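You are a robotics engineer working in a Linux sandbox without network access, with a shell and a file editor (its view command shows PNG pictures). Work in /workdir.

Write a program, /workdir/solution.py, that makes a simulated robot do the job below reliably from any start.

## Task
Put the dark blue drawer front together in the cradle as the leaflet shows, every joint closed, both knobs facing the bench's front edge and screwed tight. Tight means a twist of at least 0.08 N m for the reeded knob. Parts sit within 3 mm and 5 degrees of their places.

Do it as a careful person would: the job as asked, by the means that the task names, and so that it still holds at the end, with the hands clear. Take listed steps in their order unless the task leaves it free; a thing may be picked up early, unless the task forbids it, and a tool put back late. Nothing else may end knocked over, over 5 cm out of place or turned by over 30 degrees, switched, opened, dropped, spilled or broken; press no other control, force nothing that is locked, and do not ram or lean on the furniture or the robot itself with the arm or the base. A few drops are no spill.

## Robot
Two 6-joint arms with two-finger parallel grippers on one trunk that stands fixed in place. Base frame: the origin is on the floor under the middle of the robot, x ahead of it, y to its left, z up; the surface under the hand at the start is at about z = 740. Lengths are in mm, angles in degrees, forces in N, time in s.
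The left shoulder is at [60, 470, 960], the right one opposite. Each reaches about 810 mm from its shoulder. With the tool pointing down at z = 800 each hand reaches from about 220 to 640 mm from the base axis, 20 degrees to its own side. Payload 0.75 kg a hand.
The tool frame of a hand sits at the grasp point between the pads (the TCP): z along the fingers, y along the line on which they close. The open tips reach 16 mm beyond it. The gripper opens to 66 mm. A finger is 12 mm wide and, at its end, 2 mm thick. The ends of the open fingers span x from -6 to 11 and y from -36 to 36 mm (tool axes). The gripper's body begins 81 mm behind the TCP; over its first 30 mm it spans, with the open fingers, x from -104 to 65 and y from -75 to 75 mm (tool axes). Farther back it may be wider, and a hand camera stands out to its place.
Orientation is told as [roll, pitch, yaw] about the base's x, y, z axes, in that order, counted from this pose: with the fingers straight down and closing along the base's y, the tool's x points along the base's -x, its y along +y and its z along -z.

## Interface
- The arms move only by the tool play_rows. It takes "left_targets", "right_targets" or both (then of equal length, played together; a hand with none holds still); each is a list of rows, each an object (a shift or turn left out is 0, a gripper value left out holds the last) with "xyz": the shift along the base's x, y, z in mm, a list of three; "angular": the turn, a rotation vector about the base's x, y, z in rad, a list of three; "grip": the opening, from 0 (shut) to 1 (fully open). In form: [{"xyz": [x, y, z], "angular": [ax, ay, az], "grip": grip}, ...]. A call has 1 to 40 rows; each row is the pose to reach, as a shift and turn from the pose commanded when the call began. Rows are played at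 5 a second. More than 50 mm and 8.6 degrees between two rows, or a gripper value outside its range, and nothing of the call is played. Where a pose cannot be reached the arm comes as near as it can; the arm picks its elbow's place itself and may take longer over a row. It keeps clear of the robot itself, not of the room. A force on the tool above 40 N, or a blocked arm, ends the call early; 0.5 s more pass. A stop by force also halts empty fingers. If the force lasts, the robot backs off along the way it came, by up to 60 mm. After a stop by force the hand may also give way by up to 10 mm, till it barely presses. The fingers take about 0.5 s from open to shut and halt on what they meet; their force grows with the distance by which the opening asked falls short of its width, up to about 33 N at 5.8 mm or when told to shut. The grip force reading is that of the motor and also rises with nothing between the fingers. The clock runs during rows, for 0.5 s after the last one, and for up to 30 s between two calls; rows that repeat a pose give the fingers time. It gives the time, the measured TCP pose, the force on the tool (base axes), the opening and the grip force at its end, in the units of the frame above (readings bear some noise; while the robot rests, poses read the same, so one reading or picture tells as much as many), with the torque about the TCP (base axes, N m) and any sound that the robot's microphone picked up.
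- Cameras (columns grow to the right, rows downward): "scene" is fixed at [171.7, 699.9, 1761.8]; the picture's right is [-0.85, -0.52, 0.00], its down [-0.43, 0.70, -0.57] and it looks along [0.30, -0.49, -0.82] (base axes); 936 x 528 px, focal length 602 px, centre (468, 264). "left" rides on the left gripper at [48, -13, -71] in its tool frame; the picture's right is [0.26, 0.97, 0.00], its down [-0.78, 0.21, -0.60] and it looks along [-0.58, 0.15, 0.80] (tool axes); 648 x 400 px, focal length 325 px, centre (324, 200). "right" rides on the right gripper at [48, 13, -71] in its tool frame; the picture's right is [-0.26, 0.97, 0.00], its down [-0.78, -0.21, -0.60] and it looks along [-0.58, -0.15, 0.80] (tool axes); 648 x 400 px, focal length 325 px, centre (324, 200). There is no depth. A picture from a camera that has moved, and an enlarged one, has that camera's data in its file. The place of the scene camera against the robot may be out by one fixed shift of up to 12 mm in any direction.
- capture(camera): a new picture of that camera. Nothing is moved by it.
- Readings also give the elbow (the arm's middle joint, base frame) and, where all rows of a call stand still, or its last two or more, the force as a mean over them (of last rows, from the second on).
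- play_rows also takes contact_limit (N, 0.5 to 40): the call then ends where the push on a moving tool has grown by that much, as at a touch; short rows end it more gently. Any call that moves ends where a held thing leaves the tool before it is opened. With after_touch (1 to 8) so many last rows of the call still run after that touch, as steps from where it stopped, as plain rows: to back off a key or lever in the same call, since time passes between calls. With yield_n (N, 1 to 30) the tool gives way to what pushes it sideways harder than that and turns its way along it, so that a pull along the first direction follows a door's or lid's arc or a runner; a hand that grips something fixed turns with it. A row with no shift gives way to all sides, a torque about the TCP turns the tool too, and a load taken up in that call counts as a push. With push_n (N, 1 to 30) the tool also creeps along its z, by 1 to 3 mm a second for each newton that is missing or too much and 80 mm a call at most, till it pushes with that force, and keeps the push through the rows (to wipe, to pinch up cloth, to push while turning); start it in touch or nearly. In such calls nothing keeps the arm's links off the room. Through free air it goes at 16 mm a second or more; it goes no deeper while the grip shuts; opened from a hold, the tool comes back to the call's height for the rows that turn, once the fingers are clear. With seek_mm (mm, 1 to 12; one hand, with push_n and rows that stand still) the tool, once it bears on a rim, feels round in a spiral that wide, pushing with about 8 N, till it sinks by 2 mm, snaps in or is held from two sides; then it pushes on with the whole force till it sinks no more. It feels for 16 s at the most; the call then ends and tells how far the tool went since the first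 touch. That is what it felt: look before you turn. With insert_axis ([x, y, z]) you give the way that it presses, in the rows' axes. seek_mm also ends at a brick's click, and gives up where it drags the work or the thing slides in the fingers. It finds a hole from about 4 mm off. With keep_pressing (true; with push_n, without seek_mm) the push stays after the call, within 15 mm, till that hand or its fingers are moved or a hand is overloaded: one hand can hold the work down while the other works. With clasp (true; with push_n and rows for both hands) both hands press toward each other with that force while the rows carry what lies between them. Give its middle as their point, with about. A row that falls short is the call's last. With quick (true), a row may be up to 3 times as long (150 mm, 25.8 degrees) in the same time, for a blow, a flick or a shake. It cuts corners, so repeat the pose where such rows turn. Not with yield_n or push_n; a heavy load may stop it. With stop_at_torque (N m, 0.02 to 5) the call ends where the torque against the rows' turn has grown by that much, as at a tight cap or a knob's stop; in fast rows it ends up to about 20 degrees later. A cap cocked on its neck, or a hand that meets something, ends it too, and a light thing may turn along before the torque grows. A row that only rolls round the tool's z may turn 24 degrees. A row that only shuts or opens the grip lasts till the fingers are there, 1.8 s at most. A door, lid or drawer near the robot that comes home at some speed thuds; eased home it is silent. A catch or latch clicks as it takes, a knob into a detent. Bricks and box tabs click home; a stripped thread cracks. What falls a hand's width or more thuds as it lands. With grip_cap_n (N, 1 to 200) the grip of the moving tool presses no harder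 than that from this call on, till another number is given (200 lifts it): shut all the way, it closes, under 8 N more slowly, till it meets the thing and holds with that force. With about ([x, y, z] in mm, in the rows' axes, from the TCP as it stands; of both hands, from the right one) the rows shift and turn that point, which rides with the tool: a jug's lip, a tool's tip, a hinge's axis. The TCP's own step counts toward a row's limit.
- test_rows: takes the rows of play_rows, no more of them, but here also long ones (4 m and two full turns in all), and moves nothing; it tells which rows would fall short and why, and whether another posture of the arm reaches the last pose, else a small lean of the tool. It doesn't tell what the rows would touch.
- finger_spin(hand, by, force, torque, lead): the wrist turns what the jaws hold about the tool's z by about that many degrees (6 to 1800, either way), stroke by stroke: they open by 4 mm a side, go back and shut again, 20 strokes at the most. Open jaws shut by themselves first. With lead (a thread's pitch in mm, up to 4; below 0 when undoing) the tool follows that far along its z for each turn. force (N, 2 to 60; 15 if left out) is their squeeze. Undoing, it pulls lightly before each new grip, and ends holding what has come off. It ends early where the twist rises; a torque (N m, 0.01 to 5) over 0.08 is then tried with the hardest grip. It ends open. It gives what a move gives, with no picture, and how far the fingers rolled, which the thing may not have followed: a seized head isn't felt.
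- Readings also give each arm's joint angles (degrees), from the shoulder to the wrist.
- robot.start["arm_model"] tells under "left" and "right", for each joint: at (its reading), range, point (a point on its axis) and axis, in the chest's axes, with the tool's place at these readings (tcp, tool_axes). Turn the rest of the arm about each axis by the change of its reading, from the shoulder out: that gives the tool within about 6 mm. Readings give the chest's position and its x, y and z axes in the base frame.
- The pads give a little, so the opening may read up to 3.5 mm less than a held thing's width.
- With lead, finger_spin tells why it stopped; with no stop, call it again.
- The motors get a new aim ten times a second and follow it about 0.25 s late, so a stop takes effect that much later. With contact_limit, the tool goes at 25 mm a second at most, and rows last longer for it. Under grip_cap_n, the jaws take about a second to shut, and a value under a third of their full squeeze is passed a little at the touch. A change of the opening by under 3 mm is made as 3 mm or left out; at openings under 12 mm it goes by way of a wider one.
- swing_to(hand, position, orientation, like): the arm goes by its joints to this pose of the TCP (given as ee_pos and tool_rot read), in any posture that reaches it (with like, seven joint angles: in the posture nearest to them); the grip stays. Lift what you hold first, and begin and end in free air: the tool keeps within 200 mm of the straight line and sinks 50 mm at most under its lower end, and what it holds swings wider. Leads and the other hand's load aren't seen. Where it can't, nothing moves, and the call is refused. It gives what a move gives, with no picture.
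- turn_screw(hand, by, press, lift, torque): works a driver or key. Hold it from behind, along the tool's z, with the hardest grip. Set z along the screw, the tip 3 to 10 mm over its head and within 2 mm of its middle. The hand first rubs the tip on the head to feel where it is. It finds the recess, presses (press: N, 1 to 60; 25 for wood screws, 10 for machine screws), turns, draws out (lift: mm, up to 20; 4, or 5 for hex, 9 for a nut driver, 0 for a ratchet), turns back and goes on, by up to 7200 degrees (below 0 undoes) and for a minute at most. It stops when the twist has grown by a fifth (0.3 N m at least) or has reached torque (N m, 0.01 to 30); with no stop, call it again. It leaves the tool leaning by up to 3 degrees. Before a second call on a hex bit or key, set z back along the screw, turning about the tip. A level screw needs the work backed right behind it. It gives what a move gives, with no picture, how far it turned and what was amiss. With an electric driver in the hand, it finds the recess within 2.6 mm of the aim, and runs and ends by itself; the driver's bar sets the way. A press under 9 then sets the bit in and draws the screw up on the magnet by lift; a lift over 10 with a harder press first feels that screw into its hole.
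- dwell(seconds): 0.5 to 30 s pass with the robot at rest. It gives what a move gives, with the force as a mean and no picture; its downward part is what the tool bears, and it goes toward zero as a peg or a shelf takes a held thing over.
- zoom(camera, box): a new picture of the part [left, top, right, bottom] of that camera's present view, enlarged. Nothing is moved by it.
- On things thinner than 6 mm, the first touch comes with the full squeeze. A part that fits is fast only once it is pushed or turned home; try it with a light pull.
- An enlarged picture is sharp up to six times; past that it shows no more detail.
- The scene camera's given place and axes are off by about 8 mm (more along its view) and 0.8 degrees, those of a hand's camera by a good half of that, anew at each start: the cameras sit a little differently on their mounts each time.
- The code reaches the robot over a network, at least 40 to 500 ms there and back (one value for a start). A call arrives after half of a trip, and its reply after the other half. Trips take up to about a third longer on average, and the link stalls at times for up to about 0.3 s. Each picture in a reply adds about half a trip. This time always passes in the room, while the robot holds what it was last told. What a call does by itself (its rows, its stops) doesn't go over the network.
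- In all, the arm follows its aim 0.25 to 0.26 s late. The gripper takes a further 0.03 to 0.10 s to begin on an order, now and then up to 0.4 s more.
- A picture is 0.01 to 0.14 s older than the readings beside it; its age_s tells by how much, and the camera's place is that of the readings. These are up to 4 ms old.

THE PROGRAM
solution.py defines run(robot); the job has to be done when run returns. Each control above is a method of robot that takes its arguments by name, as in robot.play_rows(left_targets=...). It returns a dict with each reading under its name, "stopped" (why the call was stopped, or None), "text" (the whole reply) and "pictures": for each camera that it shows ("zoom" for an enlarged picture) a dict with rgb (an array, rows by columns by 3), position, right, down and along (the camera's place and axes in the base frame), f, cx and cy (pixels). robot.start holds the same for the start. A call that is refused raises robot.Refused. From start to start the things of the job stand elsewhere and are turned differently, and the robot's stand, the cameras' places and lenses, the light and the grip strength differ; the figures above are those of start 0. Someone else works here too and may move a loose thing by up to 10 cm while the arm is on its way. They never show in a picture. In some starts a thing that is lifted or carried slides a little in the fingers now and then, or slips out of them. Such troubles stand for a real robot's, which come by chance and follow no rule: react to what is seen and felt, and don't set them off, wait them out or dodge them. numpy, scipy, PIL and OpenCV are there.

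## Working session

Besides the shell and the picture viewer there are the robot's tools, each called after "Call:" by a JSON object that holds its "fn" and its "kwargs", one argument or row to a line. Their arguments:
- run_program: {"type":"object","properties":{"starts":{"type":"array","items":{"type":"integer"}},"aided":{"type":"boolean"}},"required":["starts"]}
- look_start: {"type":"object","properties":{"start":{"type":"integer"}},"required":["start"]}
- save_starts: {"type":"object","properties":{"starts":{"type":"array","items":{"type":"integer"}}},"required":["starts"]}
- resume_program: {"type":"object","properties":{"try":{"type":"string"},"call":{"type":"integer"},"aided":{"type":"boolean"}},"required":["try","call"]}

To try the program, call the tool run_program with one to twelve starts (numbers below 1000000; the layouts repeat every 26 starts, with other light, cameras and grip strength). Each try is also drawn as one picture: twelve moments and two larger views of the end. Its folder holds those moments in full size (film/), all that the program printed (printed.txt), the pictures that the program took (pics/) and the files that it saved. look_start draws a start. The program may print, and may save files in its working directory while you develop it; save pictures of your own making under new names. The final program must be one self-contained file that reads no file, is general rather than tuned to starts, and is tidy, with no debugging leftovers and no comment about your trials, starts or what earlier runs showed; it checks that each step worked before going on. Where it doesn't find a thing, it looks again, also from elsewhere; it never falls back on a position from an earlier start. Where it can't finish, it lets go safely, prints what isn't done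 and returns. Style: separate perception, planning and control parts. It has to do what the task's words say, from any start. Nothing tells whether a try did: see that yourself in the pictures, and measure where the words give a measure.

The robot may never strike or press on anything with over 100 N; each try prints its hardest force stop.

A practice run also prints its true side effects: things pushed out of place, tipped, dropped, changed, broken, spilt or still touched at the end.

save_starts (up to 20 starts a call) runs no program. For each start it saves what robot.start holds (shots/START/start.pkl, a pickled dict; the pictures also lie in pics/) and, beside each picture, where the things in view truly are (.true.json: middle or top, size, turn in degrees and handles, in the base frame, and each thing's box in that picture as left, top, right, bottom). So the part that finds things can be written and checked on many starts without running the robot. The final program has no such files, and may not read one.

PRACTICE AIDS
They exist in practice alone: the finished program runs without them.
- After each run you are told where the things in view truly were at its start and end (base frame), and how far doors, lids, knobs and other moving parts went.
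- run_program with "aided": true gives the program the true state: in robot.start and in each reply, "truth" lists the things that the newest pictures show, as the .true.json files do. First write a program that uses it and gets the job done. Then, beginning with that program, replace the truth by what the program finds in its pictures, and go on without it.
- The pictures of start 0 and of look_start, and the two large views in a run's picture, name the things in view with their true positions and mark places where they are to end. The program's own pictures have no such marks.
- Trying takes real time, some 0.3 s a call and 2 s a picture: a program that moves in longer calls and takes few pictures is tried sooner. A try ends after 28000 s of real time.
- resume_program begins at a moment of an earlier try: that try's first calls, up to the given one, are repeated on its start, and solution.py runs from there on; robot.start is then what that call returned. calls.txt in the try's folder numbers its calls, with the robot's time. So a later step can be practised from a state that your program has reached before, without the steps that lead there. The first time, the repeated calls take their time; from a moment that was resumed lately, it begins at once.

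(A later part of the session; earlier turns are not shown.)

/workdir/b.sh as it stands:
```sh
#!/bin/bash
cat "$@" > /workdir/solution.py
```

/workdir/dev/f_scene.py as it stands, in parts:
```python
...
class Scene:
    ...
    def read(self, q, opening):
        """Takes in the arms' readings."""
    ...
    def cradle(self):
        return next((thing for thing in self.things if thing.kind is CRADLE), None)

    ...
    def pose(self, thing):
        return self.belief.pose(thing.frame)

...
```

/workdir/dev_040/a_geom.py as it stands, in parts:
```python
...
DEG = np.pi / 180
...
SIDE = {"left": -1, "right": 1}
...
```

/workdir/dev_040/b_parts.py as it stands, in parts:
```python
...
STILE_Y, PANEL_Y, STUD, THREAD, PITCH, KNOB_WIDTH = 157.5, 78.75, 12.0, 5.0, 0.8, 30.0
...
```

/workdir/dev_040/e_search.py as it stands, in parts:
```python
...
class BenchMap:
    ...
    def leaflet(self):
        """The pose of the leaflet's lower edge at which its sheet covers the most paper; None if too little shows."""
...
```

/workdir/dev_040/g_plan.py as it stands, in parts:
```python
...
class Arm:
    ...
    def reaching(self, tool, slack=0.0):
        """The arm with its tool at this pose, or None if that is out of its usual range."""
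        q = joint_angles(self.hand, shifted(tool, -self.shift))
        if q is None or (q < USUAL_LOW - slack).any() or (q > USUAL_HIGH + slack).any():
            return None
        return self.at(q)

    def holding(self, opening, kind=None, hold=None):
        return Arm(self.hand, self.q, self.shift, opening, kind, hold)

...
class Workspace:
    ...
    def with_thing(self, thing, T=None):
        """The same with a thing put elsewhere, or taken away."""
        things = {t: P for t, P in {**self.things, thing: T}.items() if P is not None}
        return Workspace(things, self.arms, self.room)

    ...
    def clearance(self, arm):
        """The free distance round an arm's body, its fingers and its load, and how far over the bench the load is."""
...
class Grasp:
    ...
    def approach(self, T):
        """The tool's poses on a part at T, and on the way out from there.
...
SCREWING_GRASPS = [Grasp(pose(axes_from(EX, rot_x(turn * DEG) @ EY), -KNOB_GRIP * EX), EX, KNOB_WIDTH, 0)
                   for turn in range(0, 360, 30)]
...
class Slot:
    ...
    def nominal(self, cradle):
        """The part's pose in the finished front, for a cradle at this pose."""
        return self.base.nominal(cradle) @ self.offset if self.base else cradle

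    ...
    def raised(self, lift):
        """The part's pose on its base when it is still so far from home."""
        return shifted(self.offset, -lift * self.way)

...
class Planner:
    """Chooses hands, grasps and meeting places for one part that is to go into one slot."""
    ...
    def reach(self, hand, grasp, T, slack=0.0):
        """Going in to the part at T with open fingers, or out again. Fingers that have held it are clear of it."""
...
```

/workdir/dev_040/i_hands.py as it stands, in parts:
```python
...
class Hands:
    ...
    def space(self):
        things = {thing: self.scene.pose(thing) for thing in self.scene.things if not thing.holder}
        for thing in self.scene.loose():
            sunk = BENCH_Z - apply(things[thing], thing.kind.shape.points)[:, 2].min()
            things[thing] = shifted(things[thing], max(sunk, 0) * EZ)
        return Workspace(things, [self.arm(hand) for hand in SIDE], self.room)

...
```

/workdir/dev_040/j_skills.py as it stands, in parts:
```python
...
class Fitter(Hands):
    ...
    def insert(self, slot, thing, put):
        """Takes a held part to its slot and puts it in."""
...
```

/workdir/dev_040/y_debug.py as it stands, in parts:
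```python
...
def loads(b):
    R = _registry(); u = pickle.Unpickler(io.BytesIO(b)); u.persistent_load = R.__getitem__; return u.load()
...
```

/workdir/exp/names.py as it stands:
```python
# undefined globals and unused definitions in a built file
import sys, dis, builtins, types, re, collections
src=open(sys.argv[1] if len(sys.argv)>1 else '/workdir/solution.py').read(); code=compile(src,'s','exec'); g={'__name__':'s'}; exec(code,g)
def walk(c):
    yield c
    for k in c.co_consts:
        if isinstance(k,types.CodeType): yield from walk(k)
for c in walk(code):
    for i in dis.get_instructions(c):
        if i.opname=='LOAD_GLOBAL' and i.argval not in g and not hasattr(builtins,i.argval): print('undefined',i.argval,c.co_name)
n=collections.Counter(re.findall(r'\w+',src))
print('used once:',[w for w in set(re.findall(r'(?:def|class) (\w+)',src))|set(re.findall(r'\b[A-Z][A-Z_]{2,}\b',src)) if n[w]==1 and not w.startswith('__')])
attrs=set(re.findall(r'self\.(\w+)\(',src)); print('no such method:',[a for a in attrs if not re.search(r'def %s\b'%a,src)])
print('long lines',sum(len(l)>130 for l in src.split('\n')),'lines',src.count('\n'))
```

```bash
cd /workdir && ./b.sh dev/[a-k]_*.py && python3 exp/names.py; rm -rf dev_040; cp -r dev dev_040; cp solution.py dev_040/solution_final.py; ./b.sh dev/[a-z]_*.py
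```

```text
used once: ['BORDER_REPLICATE', 'BORDER_CONSTANT', 'OPENBLAS_NUM_THREADS']
no such method: []
long lines 0 lines 3349
```

Call:
{"fn": "run_program", "kwargs": {
  "starts": [286,288,290,293,295,297,299,300,301,302,304,305],
  "aided": false
}}

```text
start 286: the program ran to its end; ended at 1331 s after 857 calls; force stops 0; side effects: none; picture: runs/040_start286/film.png
truly, at the start (base frame, mm): frame rail middle [394.0, 100.0, 762.0], turned -88.0 degrees; frame rail middle [310.0, 102.0, 750.0], turned -88.0 degrees; frame stile middle [320.0, 384.0, 750.0], turned 2.0 degrees; frame muntin middle [412.0, 423.0, 750.0], turned 5.0 degrees; frame stile middle [496.0, 386.0, 750.0], turned 1.0 degrees; infill panel middle [569.0, -10.0, 756.0], turned 87.0 degrees; infill panel middle [391.0, -352.0, 750.0], turned 55.0 degrees; reeded knob middle [556.0, 391.0, 754.0], turned 169.0 degrees; reeded knob middle [459.0, -138.0, 754.0], turned -161.0 degrees
truly, at the end (base frame, mm): frame rail middle [472.0, 91.0, 774.0], turned -90.0 degrees; frame rail middle [472.0, 91.0, 920.0], turned -90.0 degrees; frame stile middle [472.0, -66.0, 847.0], turned 90.0 degrees; frame muntin middle [472.0, 91.0, 847.0], turned -90.0 degrees; frame stile middle [472.0, 249.0, 847.0], turned -90.0 degrees; infill panel middle [466.0, 171.0, 846.0], turned 90.0 degrees; infill panel middle [466.0, 13.0, 846.0], turned -90.0 degrees; reeded knob middle [453.0, 171.0, 846.0], turned 90.0 degrees; reeded knob middle [453.0, 13.0, 846.0], turned -90.0 degrees
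Setback: the rail isn't where it should be
Setback: the upright isn't where it should be
Setback: the rail isn't where it should be
The drawer front is done.

start 288: the program ran to its end; ended at 1173 s after 775 calls; force stops 0; side effects: none; picture: runs/040_start288/film.png
truly, at the start (base frame, mm): frame rail middle [382.0, -8.0, 762.0], turned -89.0 degrees; frame rail middle [317.0, -34.0, 750.0], turned -92.0 degrees; frame stile middle [338.0, 314.0, 750.0], turned 5.0 degrees; frame muntin middle [424.0, 291.0, 750.0], turned -13.0 degrees; frame stile middle [557.0, 335.0, 750.0], turned 19.0 degrees; infill panel middle [375.0, -377.0, 760.0], turned 165.0 degrees; infill panel middle [525.0, -5.0, 760.0], turned 149.0 degrees; reeded knob middle [422.0, 434.0, 754.0], turned 113.0 degrees; reeded knob middle [535.0, -439.0, 754.0], turned -22.0 degrees
truly, at the end (base frame, mm): frame rail middle [471.0, -11.0, 774.0], turned -90.0 degrees; frame rail middle [472.0, -11.0, 920.0], turned -90.0 degrees; frame stile middle [472.0, -169.0, 847.0], turned 90.0 degrees; frame muntin middle [472.0, -11.0, 847.0], turned -90.0 degrees; frame stile middle [472.0, 146.0, 847.0], turned -90.0 degrees; infill panel middle [465.0, -91.0, 846.0], turned 90.0 degrees; infill panel middle [465.0, 67.0, 846.0], turned 90.0 degrees; reeded knob middle [453.0, 67.0, 846.0], turned -90.0 degrees; reeded knob middle [453.0, -91.0, 846.0], turned -90.0 degrees
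Setback: the panel isn't where it should be
The drawer front is done.

start 290: the program ran to its end; ended at 1120 s after 761 calls; force stops 0; side effects: none; picture: runs/040_start290/film.png
truly, at the start (base frame, mm): frame rail middle [557.0, -73.0, 762.0], turned 87.0 degrees; frame rail middle [356.0, -45.0, 750.0], turned -83.0 degrees; frame stile middle [339.0, 284.0, 750.0], turned 0.0 degrees; frame muntin middle [451.0, 267.0, 750.0], turned -1.0 degrees; frame stile middle [521.0, 235.0, 750.0], turned -5.0 degrees; infill panel middle [340.0, -318.0, 763.0], turned 91.0 degrees; infill panel middle [567.0, -399.0, 761.0], turned -108.0 degrees; reeded knob middle [316.0, 431.0, 754.0], turned 92.0 degrees; reeded knob middle [344.0, -445.0, 754.0], turned -93.0 degrees
truly, at the end (base frame, mm): frame rail middle [471.0, -61.0, 774.0], turned 90.0 degrees; frame rail middle [472.0, -61.0, 920.0], turned -90.0 degrees; frame stile middle [472.0, -219.0, 847.0], turned 90.0 degrees; frame muntin middle [472.0, -61.0, 847.0], turned -90.0 degrees; frame stile middle [472.0, 97.0, 847.0], turned -90.0 degrees; infill panel middle [465.0, 19.0, 846.0], turned -90.0 degrees; infill panel middle [465.0, -139.0, 846.0], turned 90.0 degrees; reeded knob middle [453.0, 19.0, 846.0], turned -90.0 degrees; reeded knob middle [453.0, -139.0, 846.0], turned 90.0 degrees
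The drawer front is done.

start 293: the program ran to its end; ended at 1070 s after 744 calls; force stops 0; side effects: none; picture: runs/040_start293/film.png
truly, at the start (base frame, mm): frame rail middle [435.0, 2.0, 762.0], turned -91.0 degrees; frame rail middle [366.0, 43.0, 750.0], turned -91.0 degrees; frame stile middle [388.0, 325.0, 750.0], turned -6.0 degrees; frame muntin middle [461.0, 335.0, 750.0], turned -4.0 degrees; frame stile middle [552.0, 333.0, 750.0], turned 13.0 degrees; infill panel middle [415.0, -263.0, 764.0], turned -90.0 degrees; infill panel middle [577.0, -331.0, 759.0], turned -177.0 degrees; reeded knob middle [393.0, 538.0, 754.0], turned 125.0 degrees; reeded knob middle [420.0, -408.0, 754.0], turned 89.0 degrees
truly, at the end (base frame, mm): frame rail middle [522.0, 39.0, 774.0], turned -90.0 degrees; frame rail middle [522.0, 39.0, 920.0], turned -90.0 degrees; frame stile middle [522.0, -119.0, 847.0], turned 90.0 degrees; frame muntin middle [522.0, 39.0, 847.0], turned -90.0 degrees; frame stile middle [522.0, 196.0, 847.0], turned -90.0 degrees; infill panel middle [516.0, -40.0, 846.0], turned -90.0 degrees; infill panel middle [516.0, 118.0, 846.0], turned -90.0 degrees; reeded knob middle [503.0, 118.0, 846.0], turned -90.0 degrees; reeded knob middle [503.0, -40.0, 846.0], turned 90.0 degrees
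The drawer front is done.

start 295: the program ran to its end; ended at 1000 s after 666 calls; force stops 0; side effects: none; picture: runs/040_start295/film.png
truly, at the start (base frame, mm): frame rail middle [395.0, 163.0, 762.0], turned 91.0 degrees; frame rail middle [327.0, 151.0, 750.0], turned -89.0 degrees; frame stile middle [315.0, 439.0, 750.0], turned 7.0 degrees; frame muntin middle [395.0, 437.0, 750.0], turned -1.0 degrees; frame stile middle [477.0, 463.0, 750.0], turned -2.0 degrees; infill panel middle [400.0, -155.0, 764.0], turned -118.0 degrees; infill panel middle [580.0, -102.0, 759.0], turned 8.0 degrees; reeded knob middle [337.0, 638.0, 754.0], turned -62.0 degrees; reeded knob middle [451.0, -320.0, 754.0], turned 112.0 degrees; leaflet middle [632.0, 497.0, 873.0], turned -91.0 degrees
truly, at the end (base frame, mm): frame rail middle [471.0, 139.0, 774.0], turned -90.0 degrees; frame rail middle [472.0, 139.0, 920.0], turned -90.0 degrees; frame stile middle [472.0, 296.0, 847.0], turned -90.0 degrees; frame muntin middle [472.0, 139.0, 847.0], turned -90.0 degrees; frame stile middle [472.0, -19.0, 847.0], turned 90.0 degrees; infill panel middle [465.0, 60.0, 846.0], turned -90.0 degrees; infill panel middle [465.0, 218.0, 846.0], turned -90.0 degrees; reeded knob middle [453.0, 218.0, 846.0], turned 90.0 degrees; reeded knob middle [453.0, 60.0, 846.0], turned 90.0 degrees; leaflet middle [632.0, 497.0, 873.0], turned -91.0 degrees
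Setback: the knob isn't where it should be
The drawer front is done.

start 297: the program ran to its end; ended at 1342 s after 752 calls; force stops 0; side effects: none; picture: runs/040_start297/film.png
truly, at the start (base frame, mm): frame rail middle [403.0, 101.0, 762.0], turned -96.0 degrees; frame rail middle [310.0, 116.0, 750.0], turned -88.0 degrees; frame stile middle [330.0, 413.0, 750.0], turned -8.0 degrees; frame muntin middle [412.0, 427.0, 750.0], turned 8.0 degrees; frame stile middle [510.0, 419.0, 750.0], turned -24.0 degrees; infill panel middle [538.0, -282.0, 760.0], turned 100.0 degrees; infill panel middle [604.0, 65.0, 750.0], turned 12.0 degrees; reeded knob middle [475.0, 589.0, 754.0], turned -144.0 degrees; reeded knob middle [329.0, -455.0, 754.0], turned -138.0 degrees
truly, at the end (base frame, mm): frame rail middle [471.0, 91.0, 774.0], turned -90.0 degrees; frame rail middle [472.0, 91.0, 920.0], turned -90.0 degrees; frame stile middle [472.0, 249.0, 847.0], turned -90.0 degrees; frame muntin middle [472.0, 91.0, 847.0], turned -90.0 degrees; frame stile middle [472.0, -66.0, 847.0], turned 90.0 degrees; infill panel middle [466.0, 13.0, 846.0], turned -90.0 degrees; infill panel middle [466.0, 170.0, 846.0], turned -90.0 degrees; reeded knob middle [453.0, 170.0, 846.0], turned 90.0 degrees; reeded knob middle [453.0, 13.0, 846.0], turned -90.0 degrees
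Setback: the panel is turned otherwise than it seemed to be
Setback: the panel is turned otherwise than it seemed to be
The drawer front is done.

start 299: the program ran to its end; ended at 1189 s after 722 calls; force stops 0; side effects: none; picture: runs/040_start299/film.png
truly, at the start (base frame, mm): frame rail middle [399.0, -107.0, 762.0], turned -89.0 degrees; frame rail middle [315.0, -156.0, 750.0], turned -92.0 degrees; frame stile middle [334.0, 197.0, 750.0], turned 3.0 degrees; frame muntin middle [403.0, 238.0, 750.0], turned 0.0 degrees; frame stile middle [515.0, 206.0, 750.0], turned -16.0 degrees; infill panel middle [476.0, -563.0, 750.0], turned 161.0 degrees; infill panel middle [572.0, -278.0, 756.0], turned 80.0 degrees; reeded knob middle [472.0, 333.0, 754.0], turned 50.0 degrees; reeded knob middle [446.0, -351.0, 754.0], turned 110.0 degrees; leaflet middle [711.0, 207.0, 873.0], turned -99.0 degrees
truly, at the end (base frame, mm): frame rail middle [471.0, -110.0, 774.0], turned -90.0 degrees; frame rail middle [472.0, -110.0, 920.0], turned -90.0 degrees; frame stile middle [472.0, -268.0, 847.0], turned 90.0 degrees; frame muntin middle [472.0, -110.0, 847.0], turned -90.0 degrees; frame stile middle [472.0, 47.0, 847.0], turned -90.0 degrees; infill panel middle [466.0, -190.0, 846.0], turned -90.0 degrees; infill panel middle [466.0, -33.0, 846.0], turned 90.0 degrees; reeded knob middle [453.0, -33.0, 846.0], turned -90.0 degrees; reeded knob middle [453.0, -190.0, 846.0], turned -90.0 degrees
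The drawer front is done.

start 300: the program ran to its end; ended at 1028 s after 707 calls; force stops 0; side effects: none; picture: runs/040_start300/film.png
truly, at the start (base frame, mm): frame rail middle [394.0, 23.0, 762.0], turned -90.0 degrees; frame rail middle [326.0, 55.0, 750.0], turned -91.0 degrees; frame stile middle [315.0, 367.0, 750.0], turned -8.0 degrees; frame muntin middle [462.0, 421.0, 750.0], turned -24.0 degrees; frame stile middle [562.0, 315.0, 750.0], turned 4.0 degrees; infill panel middle [371.0, -278.0, 760.0], turned 96.0 degrees; infill panel middle [603.0, -169.0, 757.0], turned -60.0 degrees; reeded knob middle [391.0, 595.0, 754.0], turned -68.0 degrees; reeded knob middle [562.0, -327.0, 754.0], turned 48.0 degrees
truly, at the end (base frame, mm): frame rail middle [471.0, 91.0, 774.0], turned -90.0 degrees; frame rail middle [472.0, 92.0, 920.0], turned -90.0 degrees; frame stile middle [472.0, 249.0, 847.0], turned -90.0 degrees; frame muntin middle [472.0, 91.0, 847.0], turned -90.0 degrees; frame stile middle [472.0, -66.0, 847.0], turned 90.0 degrees; infill panel middle [465.0, 13.0, 846.0], turned 90.0 degrees; infill panel middle [465.0, 170.0, 846.0], turned -90.0 degrees; reeded knob middle [453.0, 170.0, 846.0], turned 90.0 degrees; reeded knob middle [453.0, 13.0, 846.0], turned -90.0 degrees
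The drawer front is done.

start 301: the program ran to its end; ended at 976 s after 660 calls; force stops 0; side effects: none; picture: runs/040_start301/film.png
truly, at the start (base frame, mm): frame rail middle [384.0, 45.0, 762.0], turned -91.0 degrees; frame rail middle [327.0, 87.0, 750.0], turned -91.0 degrees; frame stile middle [314.0, 416.0, 750.0], turned 3.0 degrees; frame muntin middle [397.0, 408.0, 750.0], turned -2.0 degrees; frame stile middle [481.0, 432.0, 750.0], turned -9.0 degrees; infill panel middle [612.0, -183.0, 757.0], turned 12.0 degrees; infill panel middle [599.0, 39.0, 750.0], turned -83.0 degrees; reeded knob middle [461.0, 557.0, 754.0], turned 83.0 degrees; reeded knob middle [354.0, -406.0, 754.0], turned 179.0 degrees; leaflet middle [695.0, 476.0, 873.0], turned -108.0 degrees
truly, at the end (base frame, mm): frame rail middle [471.0, 91.0, 774.0], turned -90.0 degrees; frame rail middle [472.0, 91.0, 920.0], turned -90.0 degrees; frame stile middle [472.0, 249.0, 847.0], turned -90.0 degrees; frame muntin middle [472.0, 91.0, 847.0], turned 90.0 degrees; frame stile middle [472.0, -66.0, 847.0], turned 90.0 degrees; infill panel middle [466.0, 13.0, 846.0], turned 90.0 degrees; infill panel middle [466.0, 170.0, 846.0], turned 90.0 degrees; reeded knob middle [453.0, 170.0, 846.0], turned -90.0 degrees; reeded knob middle [453.0, 13.0, 846.0], turned -90.0 degrees; leaflet middle [695.0, 476.0, 873.0], turned -108.0 degrees
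The drawer front is done.

start 302: the program ran to its end; ended at 1016 s after 724 calls; force stops 0; side effects: none; picture: runs/040_start302/film.png
truly, at the start (base frame, mm): frame rail middle [393.0, 62.0, 762.0], turned -94.0 degrees; frame rail middle [313.0, 112.0, 750.0], turned -92.0 degrees; frame stile middle [343.0, 397.0, 750.0], turned -3.0 degrees; frame muntin middle [421.0, 447.0, 750.0], turned -7.0 degrees; frame stile middle [533.0, 366.0, 750.0], turned 15.0 degrees; infill panel middle [365.0, -213.0, 764.0], turned -90.0 degrees; infill panel middle [570.0, -189.0, 761.0], turned 100.0 degrees; reeded knob middle [468.0, 593.0, 754.0], turned -141.0 degrees; reeded knob middle [327.0, -321.0, 754.0], turned -168.0 degrees; leaflet middle [735.0, 353.0, 873.0], turned -78.0 degrees
truly, at the end (base frame, mm): frame rail middle [472.0, 91.0, 774.0], turned -90.0 degrees; frame rail middle [472.0, 91.0, 920.0], turned -90.0 degrees; frame stile middle [472.0, -66.0, 847.0], turned 90.0 degrees; frame muntin middle [472.0, 91.0, 847.0], turned -90.0 degrees; frame stile middle [472.0, 249.0, 847.0], turned -90.0 degrees; infill panel middle [466.0, 12.0, 846.0], turned -90.0 degrees; infill panel middle [466.0, 170.0, 846.0], turned 90.0 degrees; reeded knob middle [453.0, 170.0, 846.0], turned 90.0 degrees; reeded knob middle [453.0, 12.0, 846.0], turned 90.0 degrees
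The drawer front is done.

start 304: the program ran to its end; ended at 1024 s after 733 calls; force stops 0; side effects: none; picture: runs/040_start304/film.png
truly, at the start (base frame, mm): frame rail middle [389.0, 127.0, 762.0], turned -90.0 degrees; frame rail middle [320.0, 105.0, 750.0], turned -93.0 degrees; frame stile middle [307.0, 418.0, 750.0], turned 0.0 degrees; frame muntin middle [391.0, 420.0, 750.0], turned 10.0 degrees; frame stile middle [491.0, 388.0, 750.0], turned -1.0 degrees; infill panel middle [460.0, -204.0, 764.0], turned 4.0 degrees; infill panel middle [615.0, 53.0, 750.0], turned 130.0 degrees; reeded knob middle [322.0, 531.0, 754.0], turned 39.0 degrees; reeded knob middle [331.0, -314.0, 754.0], turned -2.0 degrees; leaflet middle [675.0, 398.0, 873.0], turned -100.0 degrees
truly, at the end (base frame, mm): frame rail middle [471.0, 91.0, 774.0], turned -90.0 degrees; frame rail middle [472.0, 92.0, 920.0], turned -90.0 degrees; frame stile middle [472.0, -66.0, 847.0], turned 90.0 degrees; frame muntin middle [472.0, 91.0, 847.0], turned 90.0 degrees; frame stile middle [472.0, 249.0, 847.0], turned -90.0 degrees; infill panel middle [465.0, 13.0, 846.0], turned 90.0 degrees; infill panel middle [465.0, 169.0, 846.0], turned 90.0 degrees; reeded knob middle [453.0, 169.0, 846.0], turned 90.0 degrees; reeded knob middle [453.0, 13.0, 846.0], turned 90.0 degrees; leaflet middle [675.0, 398.0, 873.0], turned -100.0 degrees
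Setback: the upright isn't where it should be
The drawer front is done.

start 305: the program ran to its end; ended at 740 s after 456 calls; force stops 0; side effects: none; picture: runs/040_start305/film.png
truly, at the start (base frame, mm): frame rail middle [387.0, 94.0, 762.0], turned -93.0 degrees; frame rail middle [321.0, 118.0, 750.0], turned -88.0 degrees; frame stile middle [330.0, 432.0, 750.0], turned 9.0 degrees; frame muntin middle [404.0, 407.0, 750.0], turned 0.0 degrees; frame stile middle [483.0, 393.0, 750.0], turned -4.0 degrees; infill panel middle [395.0, -183.0, 764.0], turned 77.0 degrees; infill panel middle [613.0, -118.0, 750.0], turned 97.0 degrees; reeded knob middle [439.0, 603.0, 754.0], turned 174.0 degrees; reeded knob middle [398.0, -341.0, 754.0], turned -59.0 degrees; leaflet middle [644.0, 482.0, 873.0], turned -84.0 degrees
truly, at the end (base frame, mm): frame rail middle [472.0, 91.0, 774.0], turned -90.0 degrees; frame rail middle [472.0, 91.0, 920.0], turned -90.0 degrees; frame stile middle [471.0, -66.0, 847.0], turned 90.0 degrees; frame muntin middle [472.0, 91.0, 847.0], turned -90.0 degrees; frame stile middle [472.0, 249.0, 847.0], turned -90.0 degrees; infill panel middle [466.0, 13.0, 846.0], turned -90.0 degrees; infill panel middle [466.0, 170.0, 846.0], turned 90.0 degrees; reeded knob middle [449.0, 170.0, 846.0], turned -89.0 degrees; reeded knob middle [398.0, -341.0, 754.0], turned -59.0 degrees; leaflet middle [644.0, 482.0, 873.0], turned -84.0 degrees
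Setback: the left knob is out of reach
Setback: the left knob is out of reach
Setback: the left knob is out of reach
Setback: the left knob is out of reach
Setback: the left knob is out of reach
Setback: the left knob is out of reach
Setback: the left knob is out of reach
Not done: left knob, right knob
```

```bash
cd /workdir; grep -nE 'SETBACK|PICK|PASS|INSERT|INSPECT|TIGHT|LAY|MOUNT|END|!|survey' runs/040_start305/log.txt | cut -c1-260; ls runs/040_start305/state*; echo;  grep -nE -B3 -A2 'SETBACK' runs/040_start297/log.txt | cut -c1-260; grep survey runs/040_start297/log.txt | cut -c1-300
```

```text
1:[11 12] MOUNT left True [-1.3  2.  -7.3] [-0.1  0.5 -0.1]
2:[11 12] MOUNT right True [ 0.9 -0.   8.5] [ 0.1 -0.4 -0.1]
3:[11 12] survey tied 8 of 8 ra7[319 119 750] ra9[385  95 763] mu20[400 408 750] mu27[327 434 751] mu34[480 396 749] cr38[470  92 740] kn42[434 606 740] pa48[ 395 -181  757] pa51[ 614 -115  741] kn55[ 399 -340  740] [] 11s
7:[16 45] PICK rail 9 left w20 at[ 0.  4. 12.] z[ 0.  -0.3 -1. ] x[ 0.  -1.   0.3] cost 0.3 q [ 44.  31.  95.  15.  44. 122.] bottom rail
12:[24 60] INSERT bottom rail left cost 0.1 q [ 38.  42.  69.  13.  60. 123.]
45:[58 101] PICK upright 34 left w45 at[-11.   0.  -1.] z[0.9 0.  0.5] x[ 0.5  0.  -0.9] cost 0.4 q [  -4.   31.  102.   33.   55. -119.] left stile
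50:[68 126] INSERT left stile left cost 0.2 q [  44.   15.  129. -112.   42.  -38.]
87:[103 170] PICK upright 27 left w45 at[-11.   0.  -1.] z[0.9 0.  0.5] x[ 0.5  0.  -0.9] cost 2.2 q [ -14.   10.  140.   43.   41. -131.] right stile
92:[111 190] PASS upright 27 w20 at[ 0.  2. 36.] z[ 0.   0.3 -0.9] x[ 0.  -0.9 -0.3] cost 1.5 [368.4   3.2 951.2]
98:[127 226] INSERT right stile right cost 0.0 q [ 40.  38.  59.  16.  70. -56.]
133:[162 267] PICK upright 20 left w45 at[-8.  0. -6.] z[1.  0.  0.3] x[-0.3  0.   1. ] cost 0.3 q [ -1.  17. 124.  25.  40.  70.] muntin
138:[170 286] INSERT muntin left cost 0.2 q [  61.   37.  100. -103.   63.  137.]
175:[207 338] PICK panel 48 right w5 at[-20.   3.  -8.] z[ 0.9 -0.2  0.4] x[-0.5 -0.3  0.8] cost 0.3 q [ 56.  29. 101. -34.  56. -68.] right panel
180:[215 357] INSERT right panel right cost 0.1 q [ 65.  30.  77. -72.  50. 117.]
220:[255 420] PICK panel 51 right w5 at[-23.  -2.  -2.] z[0.9 0.3 0.3] x[ 0.5 -0.6 -0.6] cost 3.4 q [ 29.  53.  57.  16.  45. -32.] left panel
225:[264 439] PASS panel 51 w8 at[ 0.  5. 47.] z[ 0.  -0.3 -0.9] x[ 0.  -0.9  0.3] cost 1.7 [ 374.    11.2 1021.5]
231:[279 463] INSERT left panel left cost 0.2 q [ 29.  22.  62.  17.  85. 119.]
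267:[313 507] PICK rail 7 right w45 at[-8. 35.  0.] z[ 0.9 -0.3  0. ] x[-0.3 -0.9  0. ] cost 3.3 q [ 62.  49.  64.  12.  50. 143.] top rail
272:[322 523] PASS rail 7 w20 at[  0.  -4. -12.] z[0.  0.3 1. ] x[ 0.   1.  -0.3] cost 1.3 [368.5  60.5 947.4]
278:[336 545] INSERT top rail left cost 0.0 q [ 37.  36.  52.  13.  83. 128.]
323:[384 608] PICK knob 42 left w30 at[-30.  -3.   0.] z[ 0.9  0.3 -0. ] x[ 0.3 -0.9  0. ] cost 0.4 q [ -9.  25. 108. -25.  52. 111.] left knob
328:[392 626] INSERT left knob left cost 0.2 q [  57.   22.  129. -121.   55.    6.]
353:[423 682] TIGHTEN left knob
354:[423 682] SETBACK Setback('the left knob is out of reach') ['tighten']
359:[428 692] INSPECT [] ['left knob'] 0.3 [-0.2  0.3  0.1] [0.  0.1 0.6] [-0.6  0.4 -0.4] [-0.3  0.3  0.9] [-0.3  0.7 -0.3] [-0.5 -0.4 -0.3] [-0.3 -0.   0.5] [-4.6  0.  -1.1]
362:[429 695] TIGHTEN left knob
363:[429 695] SETBACK Setback('the left knob is out of reach') ['tighten']
368:[433 699] INSPECT [] ['left knob'] 0.3 [-0.1  0.6 -0.3] [-0.2  0.5  0.3] [-0.5  0.9 -0.8] [-0.3  0.4  0.8] [-0.2  0.9 -0.5] [-0.4  0.4 -0.9] [0.3 0.7 0. ] [-4.7  0.4 -1.1]
371:[434 702] TIGHTEN left knob
372:[434 702] SETBACK Setback('the left knob is out of reach') ['tighten']
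377:[438 706] INSPECT [] ['left knob'] 0.3 [-0.2  0.4  0.1] [-0.1  0.7 -0.1] [-0.4  1.   0.4] [-0.4  0.6  1.5] [-0.1  1.2 -0.4] [-0.4  0.7 -0.9] [0.3 1.  0. ] [-4.8  0.7 -1. ]
380:[439 709] TIGHTEN left knob
381:[439 709] SETBACK Setback('the left knob is out of reach') ['tighten']
386:[443 713] INSPECT [] ['left knob'] 0.2 [-0.2  0.3  0.1] [-0.1  0.6  0. ] [-0.7  0.8  0.1] [-0.3  0.6  1.5] [-0.   0.9 -0.4] [-0.5  1.  -1. ] [0.2 0.7 0.2] [-4.7  0.3 -1.1]
389:[444 715] TIGHTEN left knob
390:[444 715] SETBACK Setback('the left knob is out of reach') ['tighten']
395:[448 720] INSPECT [] ['left knob'] 0.7 [-0.3 -0.2  0.8] [0.6 0.1 0.8] [-0.8  0.2  1.4] [-0.1 -0.4  2.1] [ 0.3  0.4 -0.2] [-0.8  0.5 -1. ] [ 0.7  0.1 -0.3] [-4.2 -0.3 -1.3]
398:[449 722] TIGHTEN left knob
399:[449 722] SETBACK Setback('the left knob is out of reach') ['tighten']
404:[453 727] INSPECT [] ['left knob'] 1.1 [-0.3  0.3  1.2] [0.4 0.6 1. ] [-0.3  1.1  1.8] [0.  0.3 2.1] [0.4 0.8 0.2] [ 0.   1.1 -0.7] [1.1 0.4 0.6] [-4.4  0.1 -0.7]
407:[454 729] TIGHTEN left knob
408:[454 729] SETBACK Setback('the left knob is out of reach') ['tighten']
409:[456 740] END Not done: left knob, right knob
runs/040_start305/state0016_t44.70.pkl
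runs/040_start305/state0058_t101.00.pkl
runs/040_start305/state0103_t170.30.pkl
runs/040_start305/state0162_t267.00.pkl
runs/040_start305/state0207_t338.20.pkl
runs/040_start305/state0255_t420.50.pkl
runs/040_start305/state0313_t507.00.pkl
runs/040_start305/state0384_t608.50.pkl
runs/040_start305/state0423_t682.40.pkl
runs/040_start305/state0429_t694.80.pkl
runs/040_start305/state0434_t701.80.pkl
runs/040_start305/state0439_t708.70.pkl
runs/040_start305/state0444_t715.30.pkl
runs/040_start305/state0449_t722.40.pkl
runs/040_start305/state0454_t729.30.pkl

49-[68 121]   held w5 at[-24.  -2.  -4.] z[0.8 0.2 0.6] x[ 0.6 -0.3 -0.7] width 3.6
50-[68 121] LAY panel 48 [362.  593.4 744. ] cost 1.2
51-[70 137]     look panel 48 d12.7/83.6 55/62 5/66 47/64 56/73   
52:[70 137] SETBACK Setback('the panel is turned otherwise than it seemed to be') ['fill', 'clear_away', 'move_aside', 'lay_down', 'find', 'expect']
53-[71 140] checkpoint
54-[71 140] LAY panel 48 [364.2 623.  744. ] cost 1.2
--
181-[224 383] checkpoint
182-[224 383] PICK panel 48 left w5 at[-21.   2.  -6.] z[ 1.  -0.1  0.2] x[-0.3 -0.4  0.9] cost 0.2 q [-23.  24. 109. -14.  59. -30.] left panel
183-[226 398]     look panel 48 d17.0/92.1 11/14 11/60 32/61 56/58   
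184:[226 398] SETBACK Setback('the panel is turned otherwise than it seemed to be') ['fill', 'pick', 'close_on', 'find', 'expect']
185-[227 400] checkpoint
186-[227 400] PICK panel 48 left w5 at[-21.  -2.   6.] z[ 1.   0.1 -0.2] x[-0.3  0.4 -0.9] cost 0.1 q [-36.  23. 111.  11.  59.  30.] left panel
[11 13] survey tied 8 of 8 pa10[ 545 -276  750] mu19[408 433 750] mu26[326 418 750] cr34[473  96 740] kn38[ 335 -453  740] kn41[469 597 740] ra43[310 121 750] ra45[403 107 763] pa48[603  73 745] mu54[506 426 750] [] 10s
```

View /workdir/runs/040_start305/film.png

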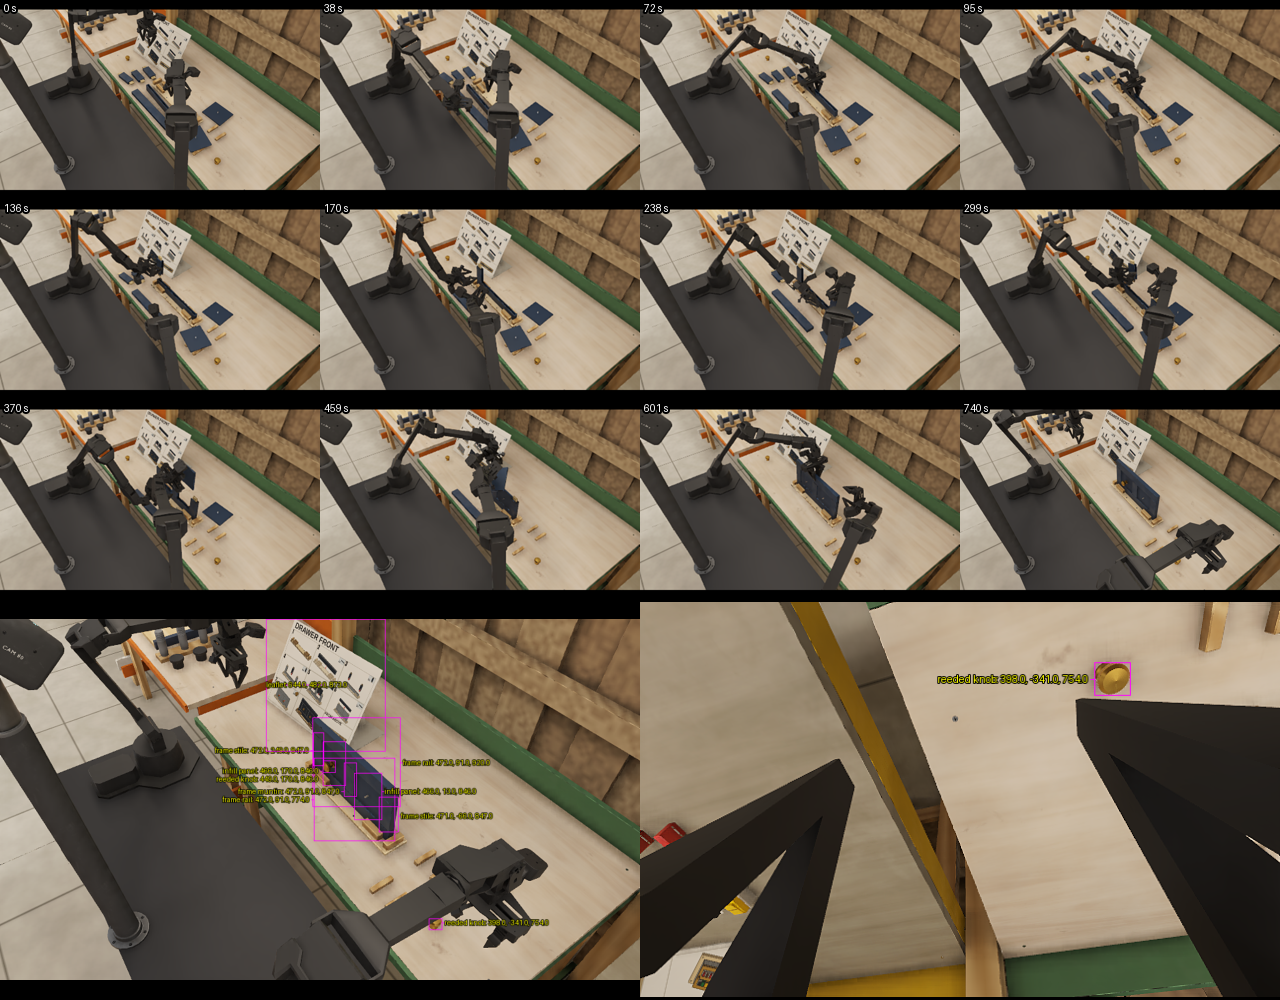

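```bash
cd /workdir && cat > exp/t4.py <<'EOF'
import sys; sys.path.insert(0,'/workdir/exp')
from off import *
def probe(f,title='left knob',verbose=True):
    job=loads(open(f,'rb').read()); S=job.scene
    slot=next(s for s in job.slots if s.title==title); space=job.space(); cradle=S.pose(S.cradle)
    panel=slot.base.nominal(cradle)
    planner=Planner(space.with_thing(slot.base.thing,panel),slot.thing)
    print(f,'cradle',cradle[:3,3],'leaflet',None if job.leaflet is None else job.leaflet[:3,3],{h:job.arm(h).shift for h in SIDE})
    for hand,grasp in itertools.product(SIDE,SCREWING_GRASPS):
        T=panel@slot.raised(THREAD/2)
        arm=planner.arms[hand].holding(grasp.opening); o=[]
        for tool in grasp.approach(T):
            a=arm.reaching(tool,np.pi)
            o.append('none' if a is None else '%s %s'%((a.q/DEG).round(),planner.space.with_thing(slot.thing,T).clearance(a)[:2].round(1)))
        print(hand,bool(planner.reach(hand,grasp,T,8*DEG)),*o)
probe('runs/040_start305/state0423_t682.40.pkl')
EOF
python3 exp/t4.py
```

```text
runs/040_start305/state0423_t682.40.pkl cradle [456.12  96.71 739.99] leaflet [555.   477.14 740.  ] {'left': array([-19.96,   2.1 ,   2.38]), 'right': array([-8.5 ,  1.61, -0.79])}
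left False [  59.   45.  116. -119.   81.  164.] [20.3  8.9] [  62.   45.  118. -116.   82.  165.] [1.3 9.4] [  62.   36.  121. -115.   80.  160.] [30.5 23.6]
left False [  59.   45.  116. -119.   81.  134.] [20.3  4. ] [  62.   45.  118. -116.   82.  135.] [1.3 5.2] [  62.   36.  121. -115.   80.  130.] [30.5 11.3]
left False [  59.   45.  116. -119.   81.  104.] [20.3  4. ] [  62.   45.  118. -116.   82.  105.] [1.3 5.2] [  62.   36.  121. -115.   80.  100.] [30.5  6.3]
left False [  59.   45.  116. -119.   81.   74.] [20.3  8.9] [  62.   45.  118. -116.   82.   75.] [1.3 9.4] [  62.   36.  121. -115.   80.   70.] [30.5  6.7]
left False [  59.   45.  116. -119.   81.   44.] [20.3  4. ] [  62.   45.  118. -116.   82.   45.] [1.3 5.2] [  62.   36.  121. -115.   80.   40.] [30.5  8.5]
left False [  59.   45.  116. -119.   81.   14.] [5.1 4. ] [  62.   45.  118. -116.   82.   15.] [1.3 5.2] [  62.   36.  121. -115.   80.   10.] [30.5 17.6]
left False [  59.   45.  116. -119.   81.  -16.] [-6.2  8.9] [  62.   45.  118. -116.   82.  -15.] [-6.2  9.4] [  62.   36.  121. -115.   80.  -20.] [30.5 30. ]
left False [  59.   45.  116. -119.   81.  -46.] [5.1 4. ] [  62.   45.  118. -116.   82.  -45.] [1.3 5.2] [  62.   36.  121. -115.   80.  -50.] [30.5 17.6]
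left False [  59.   45.  116. -119.   81.  -76.] [20.3  4. ] [  62.   45.  118. -116.   82.  -75.] [1.3 5.2] [  62.   36.  121. -115.   80.  -80.] [30.5  8.5]
left False [  59.   45.  116. -119.   81. -106.] [20.3  8.9] [  62.   45.  118. -116.   82. -105.] [1.3 9.4] [  62.   36.  121. -115.   80. -110.] [30.5  6.7]
left False [  59.   45.  116. -119.   81. -136.] [20.3  4. ] [  62.   45.  118. -116.   82. -135.] [1.3 5.2] [  62.   36.  121. -115.   80. -140.] [30.5  6.3]
left False [  59.   45.  116. -119.   81. -166.] [20.3  4. ] [  62.   45.  118. -116.   82. -165.] [1.3 5.2] [  62.   36.  121. -115.   80. -170.] [30.5 11.3]
right False none none none
right False none none none
right False none none none
right False none none none
right False none none none
right False none none none
right False none none none
right False none none none
right False none none none
right False none none none
right False none none none
right False none none none
```

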